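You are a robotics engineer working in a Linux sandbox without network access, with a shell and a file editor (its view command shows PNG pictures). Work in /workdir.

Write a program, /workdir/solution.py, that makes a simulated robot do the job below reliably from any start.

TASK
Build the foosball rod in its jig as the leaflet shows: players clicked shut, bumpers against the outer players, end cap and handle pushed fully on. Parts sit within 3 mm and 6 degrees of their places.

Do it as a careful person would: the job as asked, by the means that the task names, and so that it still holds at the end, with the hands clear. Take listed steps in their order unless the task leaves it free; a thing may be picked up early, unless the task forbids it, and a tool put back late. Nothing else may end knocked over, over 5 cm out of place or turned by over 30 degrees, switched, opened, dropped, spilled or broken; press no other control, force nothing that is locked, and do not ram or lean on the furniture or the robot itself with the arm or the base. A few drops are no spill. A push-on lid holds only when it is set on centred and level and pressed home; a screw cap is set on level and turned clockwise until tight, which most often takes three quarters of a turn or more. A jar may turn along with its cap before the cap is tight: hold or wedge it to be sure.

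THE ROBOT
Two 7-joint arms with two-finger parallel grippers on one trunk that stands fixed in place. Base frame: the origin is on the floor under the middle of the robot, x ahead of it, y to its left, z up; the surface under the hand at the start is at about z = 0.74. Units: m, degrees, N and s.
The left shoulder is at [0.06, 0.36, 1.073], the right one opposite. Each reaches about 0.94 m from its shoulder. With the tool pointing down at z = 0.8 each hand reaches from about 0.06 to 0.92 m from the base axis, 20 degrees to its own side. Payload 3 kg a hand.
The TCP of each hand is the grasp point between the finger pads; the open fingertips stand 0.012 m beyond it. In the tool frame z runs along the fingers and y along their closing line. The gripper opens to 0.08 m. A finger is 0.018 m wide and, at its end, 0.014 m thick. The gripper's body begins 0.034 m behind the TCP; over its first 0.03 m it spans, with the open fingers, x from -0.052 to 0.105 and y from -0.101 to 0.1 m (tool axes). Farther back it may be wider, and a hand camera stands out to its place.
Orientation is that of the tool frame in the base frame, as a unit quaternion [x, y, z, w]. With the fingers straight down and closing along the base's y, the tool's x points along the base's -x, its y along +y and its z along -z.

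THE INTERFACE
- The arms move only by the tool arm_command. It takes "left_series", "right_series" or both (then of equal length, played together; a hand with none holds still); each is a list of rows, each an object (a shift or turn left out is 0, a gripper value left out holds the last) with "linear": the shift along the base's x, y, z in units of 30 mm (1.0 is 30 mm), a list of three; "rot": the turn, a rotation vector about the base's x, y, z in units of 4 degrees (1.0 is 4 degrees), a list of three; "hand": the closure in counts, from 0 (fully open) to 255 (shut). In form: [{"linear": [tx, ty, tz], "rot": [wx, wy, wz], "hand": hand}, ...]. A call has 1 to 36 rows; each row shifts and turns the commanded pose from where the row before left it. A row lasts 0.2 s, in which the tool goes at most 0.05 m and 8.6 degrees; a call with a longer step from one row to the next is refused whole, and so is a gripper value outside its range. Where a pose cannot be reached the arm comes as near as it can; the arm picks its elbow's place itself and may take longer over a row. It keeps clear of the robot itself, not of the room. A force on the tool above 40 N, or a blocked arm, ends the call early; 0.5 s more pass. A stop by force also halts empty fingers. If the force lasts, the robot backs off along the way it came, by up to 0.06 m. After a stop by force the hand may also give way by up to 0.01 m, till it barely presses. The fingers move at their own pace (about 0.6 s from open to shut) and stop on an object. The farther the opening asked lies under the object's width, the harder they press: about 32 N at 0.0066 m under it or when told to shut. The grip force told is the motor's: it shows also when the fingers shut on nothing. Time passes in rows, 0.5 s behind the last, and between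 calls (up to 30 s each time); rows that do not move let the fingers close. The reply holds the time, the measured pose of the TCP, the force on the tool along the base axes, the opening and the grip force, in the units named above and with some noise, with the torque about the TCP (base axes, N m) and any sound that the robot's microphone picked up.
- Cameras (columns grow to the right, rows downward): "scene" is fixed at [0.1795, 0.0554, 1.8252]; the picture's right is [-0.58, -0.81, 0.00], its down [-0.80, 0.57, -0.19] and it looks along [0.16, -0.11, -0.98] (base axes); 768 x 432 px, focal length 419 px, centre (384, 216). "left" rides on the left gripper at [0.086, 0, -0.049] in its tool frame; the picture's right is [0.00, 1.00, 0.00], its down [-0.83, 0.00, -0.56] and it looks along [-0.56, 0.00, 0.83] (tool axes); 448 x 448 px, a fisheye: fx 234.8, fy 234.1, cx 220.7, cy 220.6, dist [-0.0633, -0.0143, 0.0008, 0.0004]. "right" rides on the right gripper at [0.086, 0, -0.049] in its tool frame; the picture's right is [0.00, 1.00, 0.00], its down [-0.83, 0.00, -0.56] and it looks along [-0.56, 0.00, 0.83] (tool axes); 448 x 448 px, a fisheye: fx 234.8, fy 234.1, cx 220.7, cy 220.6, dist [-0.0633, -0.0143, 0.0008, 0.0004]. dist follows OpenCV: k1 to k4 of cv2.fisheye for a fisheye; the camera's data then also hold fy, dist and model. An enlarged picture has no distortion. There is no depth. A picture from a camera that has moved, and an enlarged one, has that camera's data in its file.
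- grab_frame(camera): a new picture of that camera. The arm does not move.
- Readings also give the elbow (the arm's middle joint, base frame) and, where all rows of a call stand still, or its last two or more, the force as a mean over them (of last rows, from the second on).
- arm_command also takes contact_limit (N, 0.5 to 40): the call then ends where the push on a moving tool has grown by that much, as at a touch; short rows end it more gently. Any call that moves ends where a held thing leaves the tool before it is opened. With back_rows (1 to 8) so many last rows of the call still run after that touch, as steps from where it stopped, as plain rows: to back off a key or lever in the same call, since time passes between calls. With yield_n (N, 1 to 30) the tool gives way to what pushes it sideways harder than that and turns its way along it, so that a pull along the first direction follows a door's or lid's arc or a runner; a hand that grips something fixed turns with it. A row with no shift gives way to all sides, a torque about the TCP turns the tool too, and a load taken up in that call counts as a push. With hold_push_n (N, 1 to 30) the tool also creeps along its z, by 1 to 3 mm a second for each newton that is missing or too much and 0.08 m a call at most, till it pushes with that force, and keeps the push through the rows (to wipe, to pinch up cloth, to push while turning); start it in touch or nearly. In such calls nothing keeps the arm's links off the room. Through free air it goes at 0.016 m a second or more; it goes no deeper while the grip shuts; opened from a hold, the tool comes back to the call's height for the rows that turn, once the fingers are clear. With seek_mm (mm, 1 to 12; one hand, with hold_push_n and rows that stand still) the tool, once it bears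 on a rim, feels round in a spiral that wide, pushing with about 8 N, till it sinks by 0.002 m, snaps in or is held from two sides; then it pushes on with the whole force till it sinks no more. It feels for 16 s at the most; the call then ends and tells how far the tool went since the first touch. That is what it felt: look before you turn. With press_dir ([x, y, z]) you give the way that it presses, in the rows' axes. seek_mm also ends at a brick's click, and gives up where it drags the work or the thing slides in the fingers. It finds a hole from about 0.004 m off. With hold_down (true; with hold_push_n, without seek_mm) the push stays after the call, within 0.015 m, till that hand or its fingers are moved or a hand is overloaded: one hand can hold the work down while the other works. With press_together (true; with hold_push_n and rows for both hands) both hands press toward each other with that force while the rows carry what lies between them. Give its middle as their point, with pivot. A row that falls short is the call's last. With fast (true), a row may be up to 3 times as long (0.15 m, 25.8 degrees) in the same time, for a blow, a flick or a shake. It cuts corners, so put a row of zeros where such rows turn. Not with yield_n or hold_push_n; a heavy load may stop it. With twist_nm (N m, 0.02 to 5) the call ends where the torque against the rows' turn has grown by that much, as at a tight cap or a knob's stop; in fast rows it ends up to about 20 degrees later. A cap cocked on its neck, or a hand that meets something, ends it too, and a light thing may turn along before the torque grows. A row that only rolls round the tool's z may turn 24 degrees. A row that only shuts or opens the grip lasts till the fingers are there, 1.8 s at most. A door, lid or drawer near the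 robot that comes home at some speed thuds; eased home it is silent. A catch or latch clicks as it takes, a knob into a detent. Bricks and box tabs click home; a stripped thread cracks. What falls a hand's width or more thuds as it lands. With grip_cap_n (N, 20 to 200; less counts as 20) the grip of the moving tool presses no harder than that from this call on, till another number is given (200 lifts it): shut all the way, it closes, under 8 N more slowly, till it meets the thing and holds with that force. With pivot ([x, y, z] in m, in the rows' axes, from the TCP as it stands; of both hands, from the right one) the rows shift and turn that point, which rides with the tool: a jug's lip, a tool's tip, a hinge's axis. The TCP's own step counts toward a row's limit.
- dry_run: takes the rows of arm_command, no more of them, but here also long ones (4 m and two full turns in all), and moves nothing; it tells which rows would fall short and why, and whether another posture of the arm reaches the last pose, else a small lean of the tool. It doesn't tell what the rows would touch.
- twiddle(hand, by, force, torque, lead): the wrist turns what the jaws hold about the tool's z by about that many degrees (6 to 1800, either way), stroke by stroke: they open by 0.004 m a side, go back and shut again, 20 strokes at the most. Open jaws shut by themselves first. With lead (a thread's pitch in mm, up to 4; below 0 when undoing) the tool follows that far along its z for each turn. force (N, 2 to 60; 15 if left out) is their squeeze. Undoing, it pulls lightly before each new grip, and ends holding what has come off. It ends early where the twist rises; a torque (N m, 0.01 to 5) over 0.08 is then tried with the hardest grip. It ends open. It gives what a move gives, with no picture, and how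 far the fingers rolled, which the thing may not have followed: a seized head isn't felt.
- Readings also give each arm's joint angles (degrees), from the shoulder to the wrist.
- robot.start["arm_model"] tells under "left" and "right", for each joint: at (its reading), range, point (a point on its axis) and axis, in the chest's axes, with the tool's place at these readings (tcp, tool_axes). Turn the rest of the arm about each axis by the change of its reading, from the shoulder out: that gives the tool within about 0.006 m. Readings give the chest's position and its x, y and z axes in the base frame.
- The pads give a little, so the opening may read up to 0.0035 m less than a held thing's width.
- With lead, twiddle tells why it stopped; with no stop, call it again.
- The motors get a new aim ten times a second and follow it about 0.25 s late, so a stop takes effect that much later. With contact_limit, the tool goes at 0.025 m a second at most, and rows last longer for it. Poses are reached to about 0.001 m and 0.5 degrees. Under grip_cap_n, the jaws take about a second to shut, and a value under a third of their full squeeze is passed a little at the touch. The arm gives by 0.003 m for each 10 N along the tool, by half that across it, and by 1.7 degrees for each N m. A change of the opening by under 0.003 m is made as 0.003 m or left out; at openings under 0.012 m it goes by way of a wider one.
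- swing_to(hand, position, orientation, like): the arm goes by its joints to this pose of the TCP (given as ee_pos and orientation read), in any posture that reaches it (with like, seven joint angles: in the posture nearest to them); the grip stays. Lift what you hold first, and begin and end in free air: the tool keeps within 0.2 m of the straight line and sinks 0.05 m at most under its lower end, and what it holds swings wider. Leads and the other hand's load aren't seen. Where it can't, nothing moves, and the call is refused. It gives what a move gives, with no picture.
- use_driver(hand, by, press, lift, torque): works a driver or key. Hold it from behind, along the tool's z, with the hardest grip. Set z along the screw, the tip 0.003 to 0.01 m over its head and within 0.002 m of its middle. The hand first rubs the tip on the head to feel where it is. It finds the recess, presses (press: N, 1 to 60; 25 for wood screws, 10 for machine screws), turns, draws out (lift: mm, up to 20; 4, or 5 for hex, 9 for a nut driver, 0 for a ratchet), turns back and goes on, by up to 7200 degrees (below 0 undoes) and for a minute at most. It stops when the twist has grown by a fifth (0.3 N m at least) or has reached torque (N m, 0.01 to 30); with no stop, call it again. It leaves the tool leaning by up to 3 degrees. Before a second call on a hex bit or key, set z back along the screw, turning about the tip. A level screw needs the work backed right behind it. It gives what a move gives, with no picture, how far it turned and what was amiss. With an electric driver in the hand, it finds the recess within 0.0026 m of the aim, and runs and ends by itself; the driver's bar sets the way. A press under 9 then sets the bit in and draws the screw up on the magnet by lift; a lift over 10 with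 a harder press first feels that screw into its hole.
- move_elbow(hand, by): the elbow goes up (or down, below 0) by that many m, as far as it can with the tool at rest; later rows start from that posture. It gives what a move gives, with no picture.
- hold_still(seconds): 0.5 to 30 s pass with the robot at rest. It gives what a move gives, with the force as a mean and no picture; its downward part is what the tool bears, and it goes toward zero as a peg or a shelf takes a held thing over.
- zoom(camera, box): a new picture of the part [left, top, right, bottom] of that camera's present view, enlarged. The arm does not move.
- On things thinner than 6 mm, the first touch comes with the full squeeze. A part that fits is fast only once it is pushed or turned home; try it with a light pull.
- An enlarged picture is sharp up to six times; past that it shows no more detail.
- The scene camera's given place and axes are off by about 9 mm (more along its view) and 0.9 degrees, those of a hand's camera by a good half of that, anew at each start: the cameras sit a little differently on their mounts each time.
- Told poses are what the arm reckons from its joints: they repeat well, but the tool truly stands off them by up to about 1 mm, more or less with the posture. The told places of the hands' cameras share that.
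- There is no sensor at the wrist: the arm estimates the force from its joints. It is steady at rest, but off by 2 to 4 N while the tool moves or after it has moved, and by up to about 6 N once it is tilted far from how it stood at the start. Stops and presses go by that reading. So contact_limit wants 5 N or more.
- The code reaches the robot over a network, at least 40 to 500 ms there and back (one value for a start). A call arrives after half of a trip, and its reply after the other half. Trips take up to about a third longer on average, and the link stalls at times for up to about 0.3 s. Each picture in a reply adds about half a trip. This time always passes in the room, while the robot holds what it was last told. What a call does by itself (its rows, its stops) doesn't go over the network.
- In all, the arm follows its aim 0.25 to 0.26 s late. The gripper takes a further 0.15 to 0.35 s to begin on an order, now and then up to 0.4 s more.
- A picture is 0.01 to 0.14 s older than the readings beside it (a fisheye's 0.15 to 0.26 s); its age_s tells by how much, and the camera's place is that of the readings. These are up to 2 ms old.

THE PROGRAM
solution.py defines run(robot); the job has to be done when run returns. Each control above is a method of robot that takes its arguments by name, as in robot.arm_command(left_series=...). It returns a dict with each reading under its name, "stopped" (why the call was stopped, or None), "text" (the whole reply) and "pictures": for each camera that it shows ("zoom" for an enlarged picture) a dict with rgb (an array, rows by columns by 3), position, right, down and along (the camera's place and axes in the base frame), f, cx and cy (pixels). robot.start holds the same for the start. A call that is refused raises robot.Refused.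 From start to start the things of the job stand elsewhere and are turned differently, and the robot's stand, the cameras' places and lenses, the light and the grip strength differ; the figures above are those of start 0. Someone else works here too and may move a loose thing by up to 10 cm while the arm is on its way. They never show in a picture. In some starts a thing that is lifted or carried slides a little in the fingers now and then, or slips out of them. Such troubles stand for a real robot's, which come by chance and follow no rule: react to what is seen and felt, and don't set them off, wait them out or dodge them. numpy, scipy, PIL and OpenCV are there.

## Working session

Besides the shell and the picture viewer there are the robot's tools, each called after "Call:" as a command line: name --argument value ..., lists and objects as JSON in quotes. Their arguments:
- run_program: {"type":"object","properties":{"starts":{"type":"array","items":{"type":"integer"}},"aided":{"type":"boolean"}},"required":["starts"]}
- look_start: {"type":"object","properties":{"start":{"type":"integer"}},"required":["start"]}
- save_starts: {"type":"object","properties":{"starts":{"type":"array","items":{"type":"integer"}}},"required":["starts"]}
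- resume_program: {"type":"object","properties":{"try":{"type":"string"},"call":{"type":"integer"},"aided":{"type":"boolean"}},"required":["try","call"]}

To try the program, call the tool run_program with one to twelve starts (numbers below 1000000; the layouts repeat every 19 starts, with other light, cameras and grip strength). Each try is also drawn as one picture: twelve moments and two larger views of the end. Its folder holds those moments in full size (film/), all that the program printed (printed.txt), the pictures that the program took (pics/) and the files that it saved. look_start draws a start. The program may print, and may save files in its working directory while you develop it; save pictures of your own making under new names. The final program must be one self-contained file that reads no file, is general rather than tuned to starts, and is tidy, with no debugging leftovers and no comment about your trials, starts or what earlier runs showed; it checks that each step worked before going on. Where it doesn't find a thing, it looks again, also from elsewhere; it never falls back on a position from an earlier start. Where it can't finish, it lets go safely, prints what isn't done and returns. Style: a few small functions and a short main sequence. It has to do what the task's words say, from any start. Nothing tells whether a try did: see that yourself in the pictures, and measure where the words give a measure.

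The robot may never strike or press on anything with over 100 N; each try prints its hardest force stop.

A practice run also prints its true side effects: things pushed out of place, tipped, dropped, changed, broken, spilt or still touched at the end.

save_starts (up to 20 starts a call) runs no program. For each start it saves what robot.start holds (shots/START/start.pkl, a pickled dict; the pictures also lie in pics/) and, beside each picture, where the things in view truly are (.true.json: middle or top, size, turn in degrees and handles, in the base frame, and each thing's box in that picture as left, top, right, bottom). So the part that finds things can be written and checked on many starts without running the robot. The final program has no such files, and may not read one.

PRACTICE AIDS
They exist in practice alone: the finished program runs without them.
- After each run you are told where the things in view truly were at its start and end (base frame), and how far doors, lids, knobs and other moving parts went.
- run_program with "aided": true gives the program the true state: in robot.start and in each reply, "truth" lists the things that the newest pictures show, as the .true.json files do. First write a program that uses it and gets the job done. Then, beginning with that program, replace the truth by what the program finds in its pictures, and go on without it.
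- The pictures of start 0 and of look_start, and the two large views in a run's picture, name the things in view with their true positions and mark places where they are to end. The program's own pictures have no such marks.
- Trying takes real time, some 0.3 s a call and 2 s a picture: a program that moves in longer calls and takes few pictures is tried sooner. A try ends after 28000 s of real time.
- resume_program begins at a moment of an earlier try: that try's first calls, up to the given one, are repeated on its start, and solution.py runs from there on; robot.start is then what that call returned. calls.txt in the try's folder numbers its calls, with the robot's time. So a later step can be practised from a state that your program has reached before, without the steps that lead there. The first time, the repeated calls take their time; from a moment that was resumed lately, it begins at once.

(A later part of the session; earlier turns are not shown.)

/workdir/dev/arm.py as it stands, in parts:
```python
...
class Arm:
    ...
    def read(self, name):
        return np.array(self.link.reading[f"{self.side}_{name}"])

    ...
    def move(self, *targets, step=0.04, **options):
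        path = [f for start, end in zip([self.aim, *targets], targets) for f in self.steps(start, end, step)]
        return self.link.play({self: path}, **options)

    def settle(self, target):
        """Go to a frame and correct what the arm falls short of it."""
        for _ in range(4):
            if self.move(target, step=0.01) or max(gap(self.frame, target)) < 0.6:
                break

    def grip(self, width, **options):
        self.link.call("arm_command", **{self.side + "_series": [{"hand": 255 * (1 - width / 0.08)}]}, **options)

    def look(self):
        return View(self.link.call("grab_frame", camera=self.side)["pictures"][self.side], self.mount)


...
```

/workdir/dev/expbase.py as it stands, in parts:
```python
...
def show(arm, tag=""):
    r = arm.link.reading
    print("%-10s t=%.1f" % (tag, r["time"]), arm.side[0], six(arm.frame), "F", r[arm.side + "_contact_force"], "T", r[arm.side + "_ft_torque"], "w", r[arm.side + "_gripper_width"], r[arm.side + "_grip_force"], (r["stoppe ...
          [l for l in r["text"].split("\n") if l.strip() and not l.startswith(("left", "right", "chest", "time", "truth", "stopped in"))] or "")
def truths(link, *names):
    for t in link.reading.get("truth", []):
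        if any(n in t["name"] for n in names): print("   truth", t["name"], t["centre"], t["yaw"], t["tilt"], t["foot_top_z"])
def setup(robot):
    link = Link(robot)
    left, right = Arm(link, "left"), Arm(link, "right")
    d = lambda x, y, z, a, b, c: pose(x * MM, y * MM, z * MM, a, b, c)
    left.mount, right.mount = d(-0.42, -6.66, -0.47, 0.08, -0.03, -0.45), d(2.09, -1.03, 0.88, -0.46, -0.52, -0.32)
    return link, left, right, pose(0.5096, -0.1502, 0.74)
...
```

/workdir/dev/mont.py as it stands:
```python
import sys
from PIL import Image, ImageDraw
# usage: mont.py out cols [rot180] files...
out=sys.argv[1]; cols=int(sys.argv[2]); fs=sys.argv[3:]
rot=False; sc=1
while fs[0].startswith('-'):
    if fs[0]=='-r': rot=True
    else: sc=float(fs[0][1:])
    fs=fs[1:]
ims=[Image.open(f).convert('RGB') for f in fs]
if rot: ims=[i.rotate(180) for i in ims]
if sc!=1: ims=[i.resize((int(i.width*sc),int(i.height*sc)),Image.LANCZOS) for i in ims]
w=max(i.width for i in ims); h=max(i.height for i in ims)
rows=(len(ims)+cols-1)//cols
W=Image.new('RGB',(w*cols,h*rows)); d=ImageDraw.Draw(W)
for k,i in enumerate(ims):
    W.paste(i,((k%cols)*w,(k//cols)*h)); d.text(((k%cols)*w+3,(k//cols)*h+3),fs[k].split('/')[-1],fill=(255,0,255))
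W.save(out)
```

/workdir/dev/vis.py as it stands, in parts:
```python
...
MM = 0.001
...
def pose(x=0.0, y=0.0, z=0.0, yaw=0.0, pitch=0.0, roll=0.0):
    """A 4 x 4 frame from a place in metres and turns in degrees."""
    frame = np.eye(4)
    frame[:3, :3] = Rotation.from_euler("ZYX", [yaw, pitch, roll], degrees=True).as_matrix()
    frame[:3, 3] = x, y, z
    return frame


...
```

```bash
cd /workdir; cat runs/015_start0/printed.txt | cut -c1-210 | grep -v "player back" | head -90
```

```text
cyl [ 627.76 -557.27  752.     90.      0.      0.  ] 0.7605629457181206
gripped    t=389.8 r [ 627.7  -559.8   756.2    89.84   -0.16   -0.32] F [0.7, 3.3, -2.2] T [-0.3, 0.06, -0.11] w 0.0225 32.2  
held [ 2.62 -0.03 -4.21  0.16  0.16  0.32] [-0.97  0.51 -3.77  0.17 -0.63  0.32] 0.4925009990923337
rod [ 509.56 -150.92  781.      0.04    0.      0.  ] 0.23113674635476025
-10        t=398.7 r [ 510.3  -493.1   785.1    89.84    0.4    -0.57] F [0.0, -1.1, -2.3] T [0.14, -0.16, -0.07] w 0.0225 31.6  
      depth 9.8 None None
-60        t=401.9 r [ 510.5  -442.6   785.2    89.84    0.4    -0.57] F [-0.4, -2.4, -3.0] T [0.36, -0.21, -0.09] w 0.0225 31.6  
      depth 60.3 None None
-180       t=408.5 r [ 510.3  -321.9   785.     89.84    0.81   -0.33] F [0.0, -1.7, -1.5] T [0.18, -0.17, -0.14] w 0.0225 32.0  
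      depth 181.0 None None
-202       t=410.5 r [ 510.4  -305.8   785.2    89.84    0.81   -0.33] F [0.8, -4.8, -1.5] T [0.42, 0.0, -0.02] w 0.0225 32.1 stopped in row 6 (right hand): the force on the tool changed by as muc 
      depth 197.1 None None
   truth steel rod [0.51, -0.149, 0.781] 0.0 90 [0.771, 0.791]
   truth rubber bumper [0.509, 0.008, 0.78] -180.0 90 [0.767, 0.793]
   truth rubber bumper [0.511, -0.306, 0.781] -4.0 89 [0.766, 0.795]
   truth rod handle [0.54, -0.659, 0.755] -1.0 90 [0.737, 0.773]
   truth steel rod [0.51, -0.149, 0.781] 0.0 90 [0.771, 0.791]
   truth rubber bumper [0.509, 0.008, 0.78] -180.0 90 [0.767, 0.793]
   truth rubber bumper [0.511, -0.306, 0.78] 0.0 90 [0.766, 0.795]
   truth end cap [0.488, 0.42, 0.75] 180.0 90 [0.738, 0.763]
   truth rod handle [0.54, -0.659, 0.755] -1.0 90 [0.737, 0.773]
CAP 412.8
holds      t=417.2 r [ 510.3  -364.9   784.3    89.84    0.      0.16] F [1.5, -1.2, -2.9] T [0.19, 0.21, 0.0] w 0.0112 31.9  
cyl [487.66 419.35 750.5  -90.83   0.     0.  ] 0.8082896592926858
gripped    t=426.0 l [487.9  419.1  754.9  -90.81   0.16  -0.  ] F [0.1, -2.9, 1.0] T [0.31, -0.04, 0.13] w 0.02 32.4  
held [-0.16 -0.33 -4.4  -0.1   0.16  0.16] [-0.03  0.55 -3.83 -0.08  0.17  0.16] 0.5231051402252934
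rod [ 510.11 -149.87  781.      0.07    0.      0.  ] 0.3760942812871753
0          t=434.3 l [508.8  204.3  784.6  -89.92  -0.16  -0.  ] F [0.7, -1.4, -0.2] T [0.16, 0.19, 0.07] w 0.02 31.7  
      depth -0.2 [ 1.  -0.3 -2.5] [ 510.4 -365.   784.2]
-3         t=435.1 l [509.2  201.5  784.7  -89.84  -0.16  -0.  ] F [1.3, -1.9, -0.6] T [0.22, 0.38, 0.29] w 0.02 32.2  
      depth 2.6 [ 0.5 -0.2 -2.2] [ 510.4 -365.   784.3]
-6         t=435.9 l [509.2  198.1  784.8  -89.84  -0.16  -0.  ] F [1.3, -1.4, 0.4] T [0.21, 0.38, -0.14] w 0.02 32.2  
      depth 6.0 [ 1.2 -0.1 -2.9] [ 510.3 -365.   784.1]
-9         t=436.7 l [509.1  195.2  784.7  -89.84  -0.16  -0.  ] F [0.3, -1.8, 0.0] T [0.14, 0.15, 0.05] w 0.02 31.7  
      depth 8.9 [ 0.9 -0.1 -2.9] [ 510.3 -365.   784.1]
-12        t=437.5 l [509.   192.2  785.1  -89.84  -0.16  -0.  ] F [0.0, -1.6, -0.4] T [0.25, 0.1, -0.07] w 0.02 32.0  
      depth 11.9 [ 1.3 -0.2 -2.8] [ 510.4 -365.   784.1]
-15        t=438.3 l [509.   189.1  784.9  -89.84  -0.08  -0.08] F [1.6, -2.0, 0.0] T [0.22, 0.18, 0.19] w 0.02 31.8  
      depth 15.0 [ 1.   0.  -2.7] [ 510.4 -365.   784.3]
-18        t=439.1 l [509.4  186.1  785.   -89.84  -0.24  -0.57] F [0.5, -0.9, 1.3] T [0.42, 0.16, -0.01] w 0.02 31.9  
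      depth 18.0 [ 1.4 -0.8 -2.9] [ 510.3 -365.   784.1]
-21        t=439.9 l [509.5  184.7  784.8  -89.68   0.    -0.49] F [0.2, 2.7, 1.9] T [0.19, -0.02, -0.02] w 0.02 31.7  
      depth 19.4 [ 0.9 -3.7 -3.1] [ 510.3 -366.4  784.5]
-24        t=440.9 l [509.4  183.3  784.6  -89.84  -0.16  -0.  ] F [0.0, 11.1, 3.1] T [0.23, -0.02, -0.05] w 0.02 32.1  
      depth 20.8 [-0.4 -8.6 -2.7] [ 510.  -367.6  784.6]
-27        t=441.9 l [509.4  183.   784.1  -89.51   0.    -0.16] F [-0.1, 24.5, 5.0] T [0.31, 0.01, -0.16] w 0.02 32.4  
      depth 21.1 [ 0.  -9.5 -2.2] [ 510.1 -367.8  785. ]
-30        t=443.1 l [508.8  178.   783.5  -89.35   0.    -0.49] F [1.9, 32.5, 3.0] T [0.09, 0.23, 0.08] w 0.02 32.6  
      depth 26.1 [ 0.2 -9.8 -2.3] [ 510.4 -367.9  785. ]
   truth steel rod [0.51, -0.152, 0.781] 0.0 90 [0.77, 0.791]
   truth rubber bumper [0.509, 0.006, 0.78] -179.0 90 [0.767, 0.793]
   truth rubber bumper [0.51, -0.31, 0.78] 0.0 90 [0.765, 0.795]
   truth end cap [0.509, 0.183, 0.78] -180.0 90 [0.767, 0.793]
   truth rod handle [0.54, -0.659, 0.755] -1.0 90 [0.737, 0.773]
   truth steel rod [0.51, -0.149, 0.781] 0.0 90 [0.77, 0.791]
   truth rubber bumper [0.509, 0.008, 0.78] 180.0 90 [0.767, 0.793]
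   truth rubber bumper [0.51, -0.307, 0.78] 0.0 90 [0.765, 0.795]
   truth end cap [0.509, 0.187, 0.78] 179.0 90 [0.768, 0.793]
   truth rod handle [0.54, -0.659, 0.755] -1.0 90 [0.737, 0.773]
HANDLE 448.0
holds      t=452.4 l [510.    65.2  784.   -89.92  -0.08  -0.24] F [2.2, -0.8, 2.2] T [0.04, 0.21, 0.2] w 0.0112 32.0  
cyl [ 539.64 -657.92  755.     88.92    0.      0.  ] 0.6018426807161471
gripped    t=462.8 r [ 539.1  -658.2   759.4    89.03    0.      0.  ] F [1.1, 0.1, -3.0] T [0.03, 0.07, -0.15] w 0.0285 32.2  
held [-0.02  0.36 -4.5  -0.11  0.   -0.  ] [-0.77  0.78 -4.68 -0.24 -0.96  0.  ] 0.26729337265235964
rod [ 509.34 -150.82  781.      0.03    0.      0.  ] 0.1522144944049953
0          t=471.6 r [ 510.6  -539.5   784.9    90.49    1.05    0.09] F [1.9, -1.6, -3.9] T [0.32, 0.09, -0.07] w 0.0285 32.5  
      depth -0.0 [ 0.3 -2.8  0.8] [509.8  65.3 784. ]
-5         t=472.6 r [ 510.9  -534.9   786.2    90.      1.05    0.08] F [3.0, -2.4, -5.3] T [0.43, 0.3, -0.14] w 0.0285 31.6  
      depth 4.6 [ 0.4 -2.6  0.9] [509.9  65.3 784. ]
-10        t=473.6 r [ 509.8  -528.9   786.2    90.      1.13    0.  ] F [1.9, -2.5, -2.8] T [0.36, 0.06, -0.05] w 0.0285 31.6  
      depth 10.6 [ 0.4 -2.5  0.8] [509.9  65.3 784.2]
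-18        t=474.6 r [ 510.8  -521.9   785.9    90.49    1.13    0.17] F [1.3, -2.2, -1.1] T [0.23, -0.07, -0.13] w 0.0285 32.0  
      depth 17.6 [ 1.  -2.9  0.9] [509.9  65.3 784.2]
-26        t=475.8 r [ 509.7  -513.6   785.6    90.49    1.13    0.17] F [-0.5, -2.0, -1.9] T [0.25, -0.2, -0.02] w 0.0285 31.9  
      depth 25.9 [ 0.3 -2.6  0.5] [509.8  65.3 784. ]
-34        t=477.1 r [ 510.5  -506.    785.4    90.08    0.65   -0.16] F [0.5, -2.4, -2.2] T [0.29, -0.05, -0.04] w 0.0285 31.8  
      depth 33.5 [ 0.  -2.4  0.8] [509.8  65.3 784.2]
-42        t=478.3 r [ 510.   -497.3   785.7    90.      0.73   -0.24] F [1.5, -2.2, -2.2] T [0.31, -0.04, -0.08] w 0.0285 32.2  
      depth 42.2 [ 0.4 -2.8  0.3] [509.8  65.3 784. ]
-50        t=479.3 r [ 510.7  -489.8   785.4    90.49    0.97    0.  ] F [0.2, -1.9, -1.8] T [0.38, -0.19, -0.12] w 0.0285 31.9  
      depth 49.7 [ 0.4 -2.9  0.5] [509.8  65.3 784.2]
-58        t=480.5 r [ 510.   -486.3   785.8    90.08    1.05   -0.08] F [0.2, -14.5, -1.7] T [0.29, -0.17, -0.05] w 0.0285 32.2  
      depth 53.2 [ 0.4 -1.2  0.8] [509.9  65.6 784.1]
-66        t=481.9 r [ 510.3  -479.6   786.3    89.84    1.46   -0.16] F [-0.5, -26.9, -2.8] T [0.1, -0.15, -0.03] w 0.0283 32.1  ['heard: snap']
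      depth 59.9 [0.1 1.2 0.5] [509.6  65.8 784. ]
-74        t=483.3 r [ 510.7  -464.6   785.3    90.16    0.97    0.  ] F [0.2, -26.7, -3.2] T [0.12, -0.09, -0.1] w 0.0283 32.1  
      depth 74.9 [0.  1.3 1. ] [509.7  65.6 784.1]
-82        t=484.3 r [ 510.   -458.    785.5    90.08    0.81    0.  ] F [0.6, -29.2, -2.3] T [0.22, -0.07, -0.07] w 0.0285 31.3  
      depth 81.5 [ 1.2  0.  -0.5] [510.   65.6 784.3]
   truth steel rod [0.51, -0.148, 0.781] 0.0 90 [0.771, 0.79]
```

```bash
cd /workdir
tail -1 runs/015_start0/calls.txt; python - <<'EOF'
s='''

def run(robot):
    link, left, right, jig = setup(robot)
    old = link.call
    def call(c, **a):
        r = old(c, **a)
        if "heard" in r["text"]: print("HEARD", c, [l for l in r["text"].split("\\n") if "heard" in l])
        return r
    link.call = call
    T = lambda y, z=0.7845: pose(0.51, y, z, -90)
    left.move(T(0.187, 0.86)); left.move(T(0.187, 0.80)); left.settle(T(0.187)); left.grip(0); show(left, "on cap")
    left.move(T(0.197), step=0.002, contact_limit=10); show(left, "pull"); left.look(); truths(link, "cap", "steel")
    left.move(T(0.187), step=0.002, contact_limit=10); show(left, "back"); left.grip(0.04)
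    left.move(T(0.187, 0.84), T(0.225, 0.84)); left.grip(0); left.move(T(0.225, 0.7865)); left.look(); truths(link, "cap", "steel")
    for y in range(210, 196, -1):
        s = left.move(T(y * MM, 0.7865), step=0.002); show(left, str(y))
        if s or left.read("contact_force")[1] > 34: break
    left.look(); truths(link, "cap", "steel", "back")
    left.move(T(0.225, 0.7865)); left.move(T(0.225, 0.84)); left.look(); truths(link, "cap", "steel", "back")
    left.move(T(0.187, 0.84)); left.grip(0.04); left.move(T(0.187, 0.80)); left.settle(T(0.186)); left.grip(0); show(left, "on cap")
    left.move(T(0.197), step=0.002, contact_limit=10); show(left, "pull"); left.look(); truths(link, "cap", "steel")
'''
open('/workdir/dev/exp8.py','w').write(s)
EOF
cat dev/vis.py dev/arm.py dev/expbase.py dev/exp8.py > solution.py; python dev/mont.py pics/m.png 4 $(ls runs/015_start0/pics/*.png | grep -v 000_ | tail -12)
```

```text
397 489.3 s grab_frame
```

View /workdir/pics/m.png

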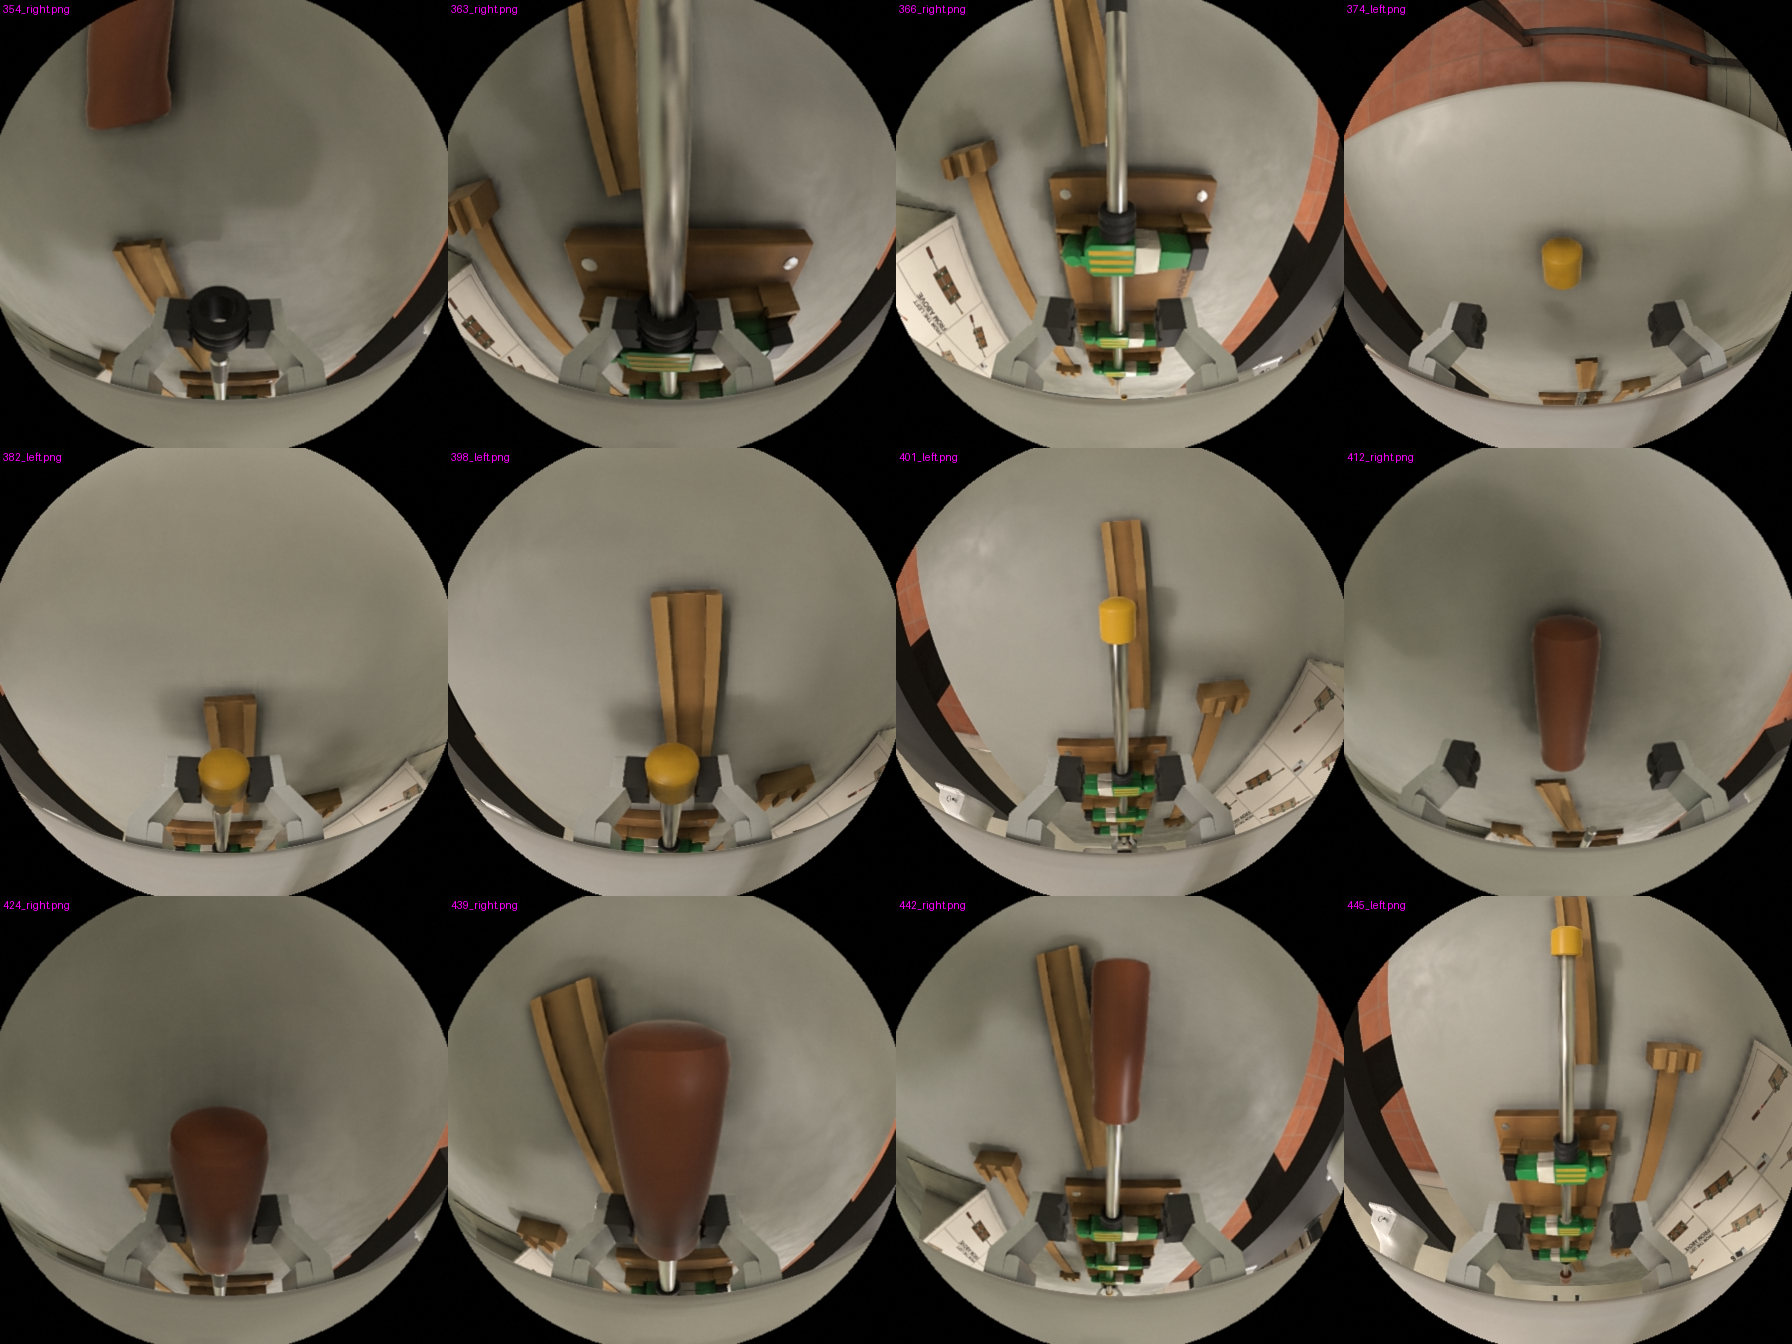

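Call:
resume_program --try "015_start0" --call 397 --aided true

```text
start 0: the program ran to its end; ended at 526 s after 38 calls; force stops 1, the hardest at 40 N; side effects: sr tip is still touched; picture: runs/016_start0/film.png
truly, at the start (base frame, m): player back middle [0.372, 0.227, 0.748], turned -76.0 degrees; player back middle [0.554, 0.283, 0.748], turned 89.0 degrees; player back middle [0.402, 0.117, 0.748], turned 98.0 degrees; steel rod middle [0.625, -0.127, 0.768], turned 3.0 degrees; rubber bumper middle [0.523, 0.117, 0.757], turned 95.0 degrees; rubber bumper middle [0.526, -0.379, 0.757], turned 9.0 degrees; end cap middle [0.516, 0.203, 0.756], turned -85.0 degrees; striped player front middle [0.438, -0.432, 0.745], turned -66.0 degrees; striped player front middle [0.384, -0.354, 0.745], turned -79.0 degrees; striped player front middle [0.447, -0.56, 0.745], turned -161.0 degrees; rod handle middle [0.543, -0.48, 0.76], turned 100.0 degrees; short parts rest middle [0.52, 0.161, 0.744], turned -85.0 degrees; rod rest middle [0.625, -0.127, 0.754], turned -87.0 degrees; long parts rest middle [0.538, -0.448, 0.744], turned -81.0 degrees; lid middle [0.97, 0.39, 0.893], turned -80.0 degrees; leaflet middle [0.803, -0.09, 0.873], turned -97.0 degrees
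truly, at the end (base frame, m): player back middle [0.498, -0.151, 0.778], turned -90.0 degrees; player back middle [0.498, -0.02, 0.778], turned -90.0 degrees; player back middle [0.498, -0.28, 0.778], turned -90.0 degrees; steel rod middle [0.51, -0.151, 0.781], turned 0.0 degrees; rubber bumper middle [0.51, 0.007, 0.78], turned 180.0 degrees; rubber bumper middle [0.51, -0.311, 0.78], turned 0.0 degrees; end cap middle [0.51, 0.195, 0.781], turned 179.0 degrees; striped player front middle [0.498, -0.15, 0.787], turned -91.0 degrees; striped player front middle [0.498, -0.02, 0.787], turned -90.0 degrees; striped player front middle [0.498, -0.28, 0.787], turned -89.0 degrees; rod handle middle [0.51, -0.489, 0.781], turned 0.0 degrees; short parts rest middle [0.519, 0.161, 0.744], turned -86.0 degrees; long parts rest middle [0.538, -0.447, 0.744], turned -81.0 degrees; rod rest middle [0.625, -0.127, 0.754], turned -87.0 degrees; leaflet middle [0.803, -0.09, 0.873], turned -97.0 degrees
8 l [509.9  209.9  786.5  -89.68   0.08   0.08] F [0.2, -2.3, 1.0] T [0.26, 0.07, -0.13] w 0.0 24.9  
208        t=506.6 l [510.2  208.1  786.6  -89.68   0.08   0.08] F [-0.5, -2.6, 0.5] T [0.42, 0.12, 0.13] w 0.0 25.1  
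207        t=507.4 l [510.   206.9  786.5  -89.68   0.08   0.08] F [-0.7, -2.5, 0.4] T [0.49, -0.08, 0.1] w 0.0 25.2  
206        t=508.1 l [509.4  205.8  786.7  -90.16   0.16  -0.  ] F [-0.6, -2.4, 0.5] T [0.42, 0.05, 0.07] w 0.0 25.0  
205        t=508.9 l [510.1  205.6  786.5  -90.16   0.16  -0.  ] F [-1.4, -2.5, 0.4] T [0.44, 0.01, 0.16] w 0.0 25.3  
204        t=509.7 l [510.1  205.   786.5  -90.16   0.16  -0.  ] F [-1.6, 0.0, 1.6] T [0.26, -0.16, 0.16] w 0.0 24.6  
203        t=510.5 l [509.8  204.8  786.5  -90.16   0.16  -0.  ] F [-1.1, 2.6, 1.4] T [0.19, -0.04, 0.13] w 0.0 24.9  
202        t=511.5 l [510.1  204.6  786.3  -89.6   -0.32  -0.  ] F [-2.7, 10.4, 2.1] T [0.15, -0.37, -0.02] w 0.0 24.8  
201        t=512.5 l [510.1  204.4  785.8  -89.51   0.    -0.16] F [-3.0, 18.9, 2.4] T [0.24, -0.16, 0.06] w 0.0 24.8  
200        t=513.7 l [509.7  204.1  785.8  -89.68   0.33  -0.32] F [-1.3, 26.3, 1.7] T [0.33, -0.17, 0.06] w 0.0 24.7  
199        t=515.0 l [510.6  204.8  786.6  -89.35   0.4    0.08] F [0.3, 2.7, -0.6] T [0.21, 0.03, -0.08] w 0.01 0.1 stopped in row 3 (left hand): the force on the tool passed its limit a ['stops so far: 1, the hardest at 40 N']
   truth player back [0.498, -0.151, 0.778] -90.0 0 [0.77, 0.786]
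   truth player back [0.498, -0.02, 0.778] -90.0 0 [0.77, 0.786]
   truth player back [0.498, -0.28, 0.778] -90.0 0 [0.77, 0.786]
   truth steel rod [0.51, -0.152, 0.781] 0.0 90 [0.771, 0.791]
   truth end cap [0.511, 0.184, 0.78] -180.0 90 [0.768, 0.793]
   truth player back [0.498, -0.151, 0.778] -90.0 0 [0.77, 0.786]
   truth player back [0.498, -0.02, 0.778] -90.0 0 [0.77, 0.786]
   truth player back [0.498, -0.28, 0.778] -90.0 0 [0.77, 0.786]
   truth steel rod [0.51, -0.152, 0.781] 0.0 90 [0.771, 0.791]
   truth end cap [0.511, 0.184, 0.78] 180.0 90 [0.768, 0.793]
on cap     t=523.8 l [509.7  185.8  783.8  -90.    -0.24  -0.08] F [0.6, -2.0, -0.3] T [0.35, 0.02, 0.06] w 0.0198 32.2  ['stops so far: 1, the hardest at 40 N']
pull       t=525.6 l [510.1  196.3  784.2  -90.    -0.24  -0.08] F [0.2, -3.6, -0.4] T [0.39, -0.26, -0.27] w 0.0198 32.5  ['stops so far: 1, the hardest at 40 N']
   truth steel rod [0.51, -0.151, 0.781] 0.0 90 [0.771, 0.791]
   truth end cap [0.51, 0.195, 0.781] 179.0 90 [0.769, 0.793]
```

```bash
cd /workdir; cat runs/016_start0/printed.txt | cut -c1-210 | head -18
```

```text
on cap     t=494.7 l [510.2  187.3  784.7  -90.08  -0.08  -0.24] F [0.5, -2.6, -0.4] T [0.41, 0.1, 0.18] w 0.02 31.7  
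pull       t=496.3 l [510.   197.2  784.5  -90.08  -0.08  -0.24] F [0.2, -4.6, 0.8] T [0.48, -0.06, 0.24] w 0.0198 32.2  
   truth steel rod [0.51, -0.149, 0.781] 0.0 90 [0.771, 0.791]
   truth end cap [0.51, 0.197, 0.78] 179.0 90 [0.768, 0.793]
back       t=498.2 l [510.1  187.2  784.8  -90.08  -0.08  -0.24] F [1.6, -0.9, 0.9] T [0.25, 0.44, 0.04] w 0.0198 32.4  
   truth steel rod [0.51, -0.149, 0.781] 0.0 90 [0.771, 0.791]
   truth end cap [0.512, 0.187, 0.78] 180.0 90 [0.768, 0.793]
210        t=505.0 l [510.3  209.8  786.7  -90.16  -0.08   0.24] F [0.4, -3.1, 0.7] T [0.36, 0.15, 0.07] w 0.0 25.0  
209        t=505.8 l [509.9  209.9  786.5  -89.68   0.08   0.08] F [0.2, -2.3, 1.0] T [0.26, 0.07, -0.13] w 0.0 24.9  
208        t=506.6 l [510.2  208.1  786.6  -89.68   0.08   0.08] F [-0.5, -2.6, 0.5] T [0.42, 0.12, 0.13] w 0.0 25.1  
207        t=507.4 l [510.   206.9  786.5  -89.68   0.08   0.08] F [-0.7, -2.5, 0.4] T [0.49, -0.08, 0.1] w 0.0 25.2  
206        t=508.1 l [509.4  205.8  786.7  -90.16   0.16  -0.  ] F [-0.6, -2.4, 0.5] T [0.42, 0.05, 0.07] w 0.0 25.0  
205        t=508.9 l [510.1  205.6  786.5  -90.16   0.16  -0.  ] F [-1.4, -2.5, 0.4] T [0.44, 0.01, 0.16] w 0.0 25.3  
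204        t=509.7 l [510.1  205.   786.5  -90.16   0.16  -0.  ] F [-1.6, 0.0, 1.6] T [0.26, -0.16, 0.16] w 0.0 24.6  
203        t=510.5 l [509.8  204.8  786.5  -90.16   0.16  -0.  ] F [-1.1, 2.6, 1.4] T [0.19, -0.04, 0.13] w 0.0 24.9  
202        t=511.5 l [510.1  204.6  786.3  -89.6   -0.32  -0.  ] F [-2.7, 10.4, 2.1] T [0.15, -0.37, -0.02] w 0.0 24.8  
201        t=512.5 l [510.1  204.4  785.8  -89.51   0.    -0.16] F [-3.0, 18.9, 2.4] T [0.24, -0.16, 0.06] w 0.0 24.8  
200        t=513.7 l [509.7  204.1  785.8  -89.68   0.33  -0.32] F [-1.3, 26.3, 1.7] T [0.33, -0.17, 0.06] w 0.0 24.7  
```

```bash
cd /workdir && ls pics runs/00[1345]_start0/pics | head -120; cat runs/016_start0/calls.txt | tail -5
```

```text
pics:
all0.png
all1.png
all2.png
layouts.png
m.png
m2.png

runs/001_start0/pics:
000_left.json
000_left.png
000_right.json
000_right.png
000_scene.json
000_scene.png
001_zoom.json
001_zoom.png
002_zoom.json
002_zoom.png
003_zoom.json
003_zoom.png
004_zoom.json
004_zoom.png
005_zoom.json
005_zoom.png
006_zoom.json
006_zoom.png
007_zoom.json
007_zoom.png
008_zoom.json
008_zoom.png
009_zoom.json
009_zoom.png
010_zoom.json
010_zoom.png
011_zoom.json
011_zoom.png
012_zoom.json
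012_zoom.png
013_zoom.json
013_zoom.png

runs/003_start0/pics:
000_left.json
000_left.png
000_right.json
000_right.png
000_scene.json
000_scene.png
003_zoom.json
003_zoom.png
004_zoom.json
004_zoom.png
005_zoom.json
005_zoom.png
006_zoom.json
006_zoom.png
007_zoom.json
007_zoom.png
008_zoom.json
008_zoom.png
009_zoom.json
009_zoom.png
010_zoom.json
010_zoom.png
011_zoom.json
011_zoom.png
012_zoom.json
012_zoom.png

runs/004_start0/pics:
000_left.json
000_left.png
000_right.json
000_right.png
000_scene.json
000_scene.png
003_zoom.json
003_zoom.png
004_zoom.json
004_zoom.png
007_right.json
007_right.png
008_zoom.json
008_zoom.png
009_zoom.json
009_zoom.png
010_zoom.json
010_zoom.png
012_right.json
012_right.png
013_zoom.json
013_zoom.png
017_right.json
017_right.png
018_zoom.json
018_zoom.png
019_zoom.json
019_zoom.png
021_right.json
021_right.png
022_zoom.json
022_zoom.png
025_left.json
025_left.png
026_zoom.json
026_zoom.png
028_zoom.json
028_zoom.png
031_zoom.json
031_zoom.png
032_zoom.json
032_zoom.png

runs/005_start0/pics:
000_left.json
000_left.png
000_right.json
000_right.png
000_scene.json
431 521.8 s arm_command
432 522.6 s arm_command
433 523.8 s arm_command
434 525.6 s arm_command
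435 525.7 s grab_frame
```

```bash
cd /workdir && python dev/mont.py pics/m.png 3 -r -0.8 runs/003_start0/pics/00[4-9]_zoom.png runs/003_start0/pics/01[0-2]_zoom.png; python -c "
from PIL import Image; print(Image.open('/workdir/pics/m.png').size)"
```

```text
(1074, 1074)
```

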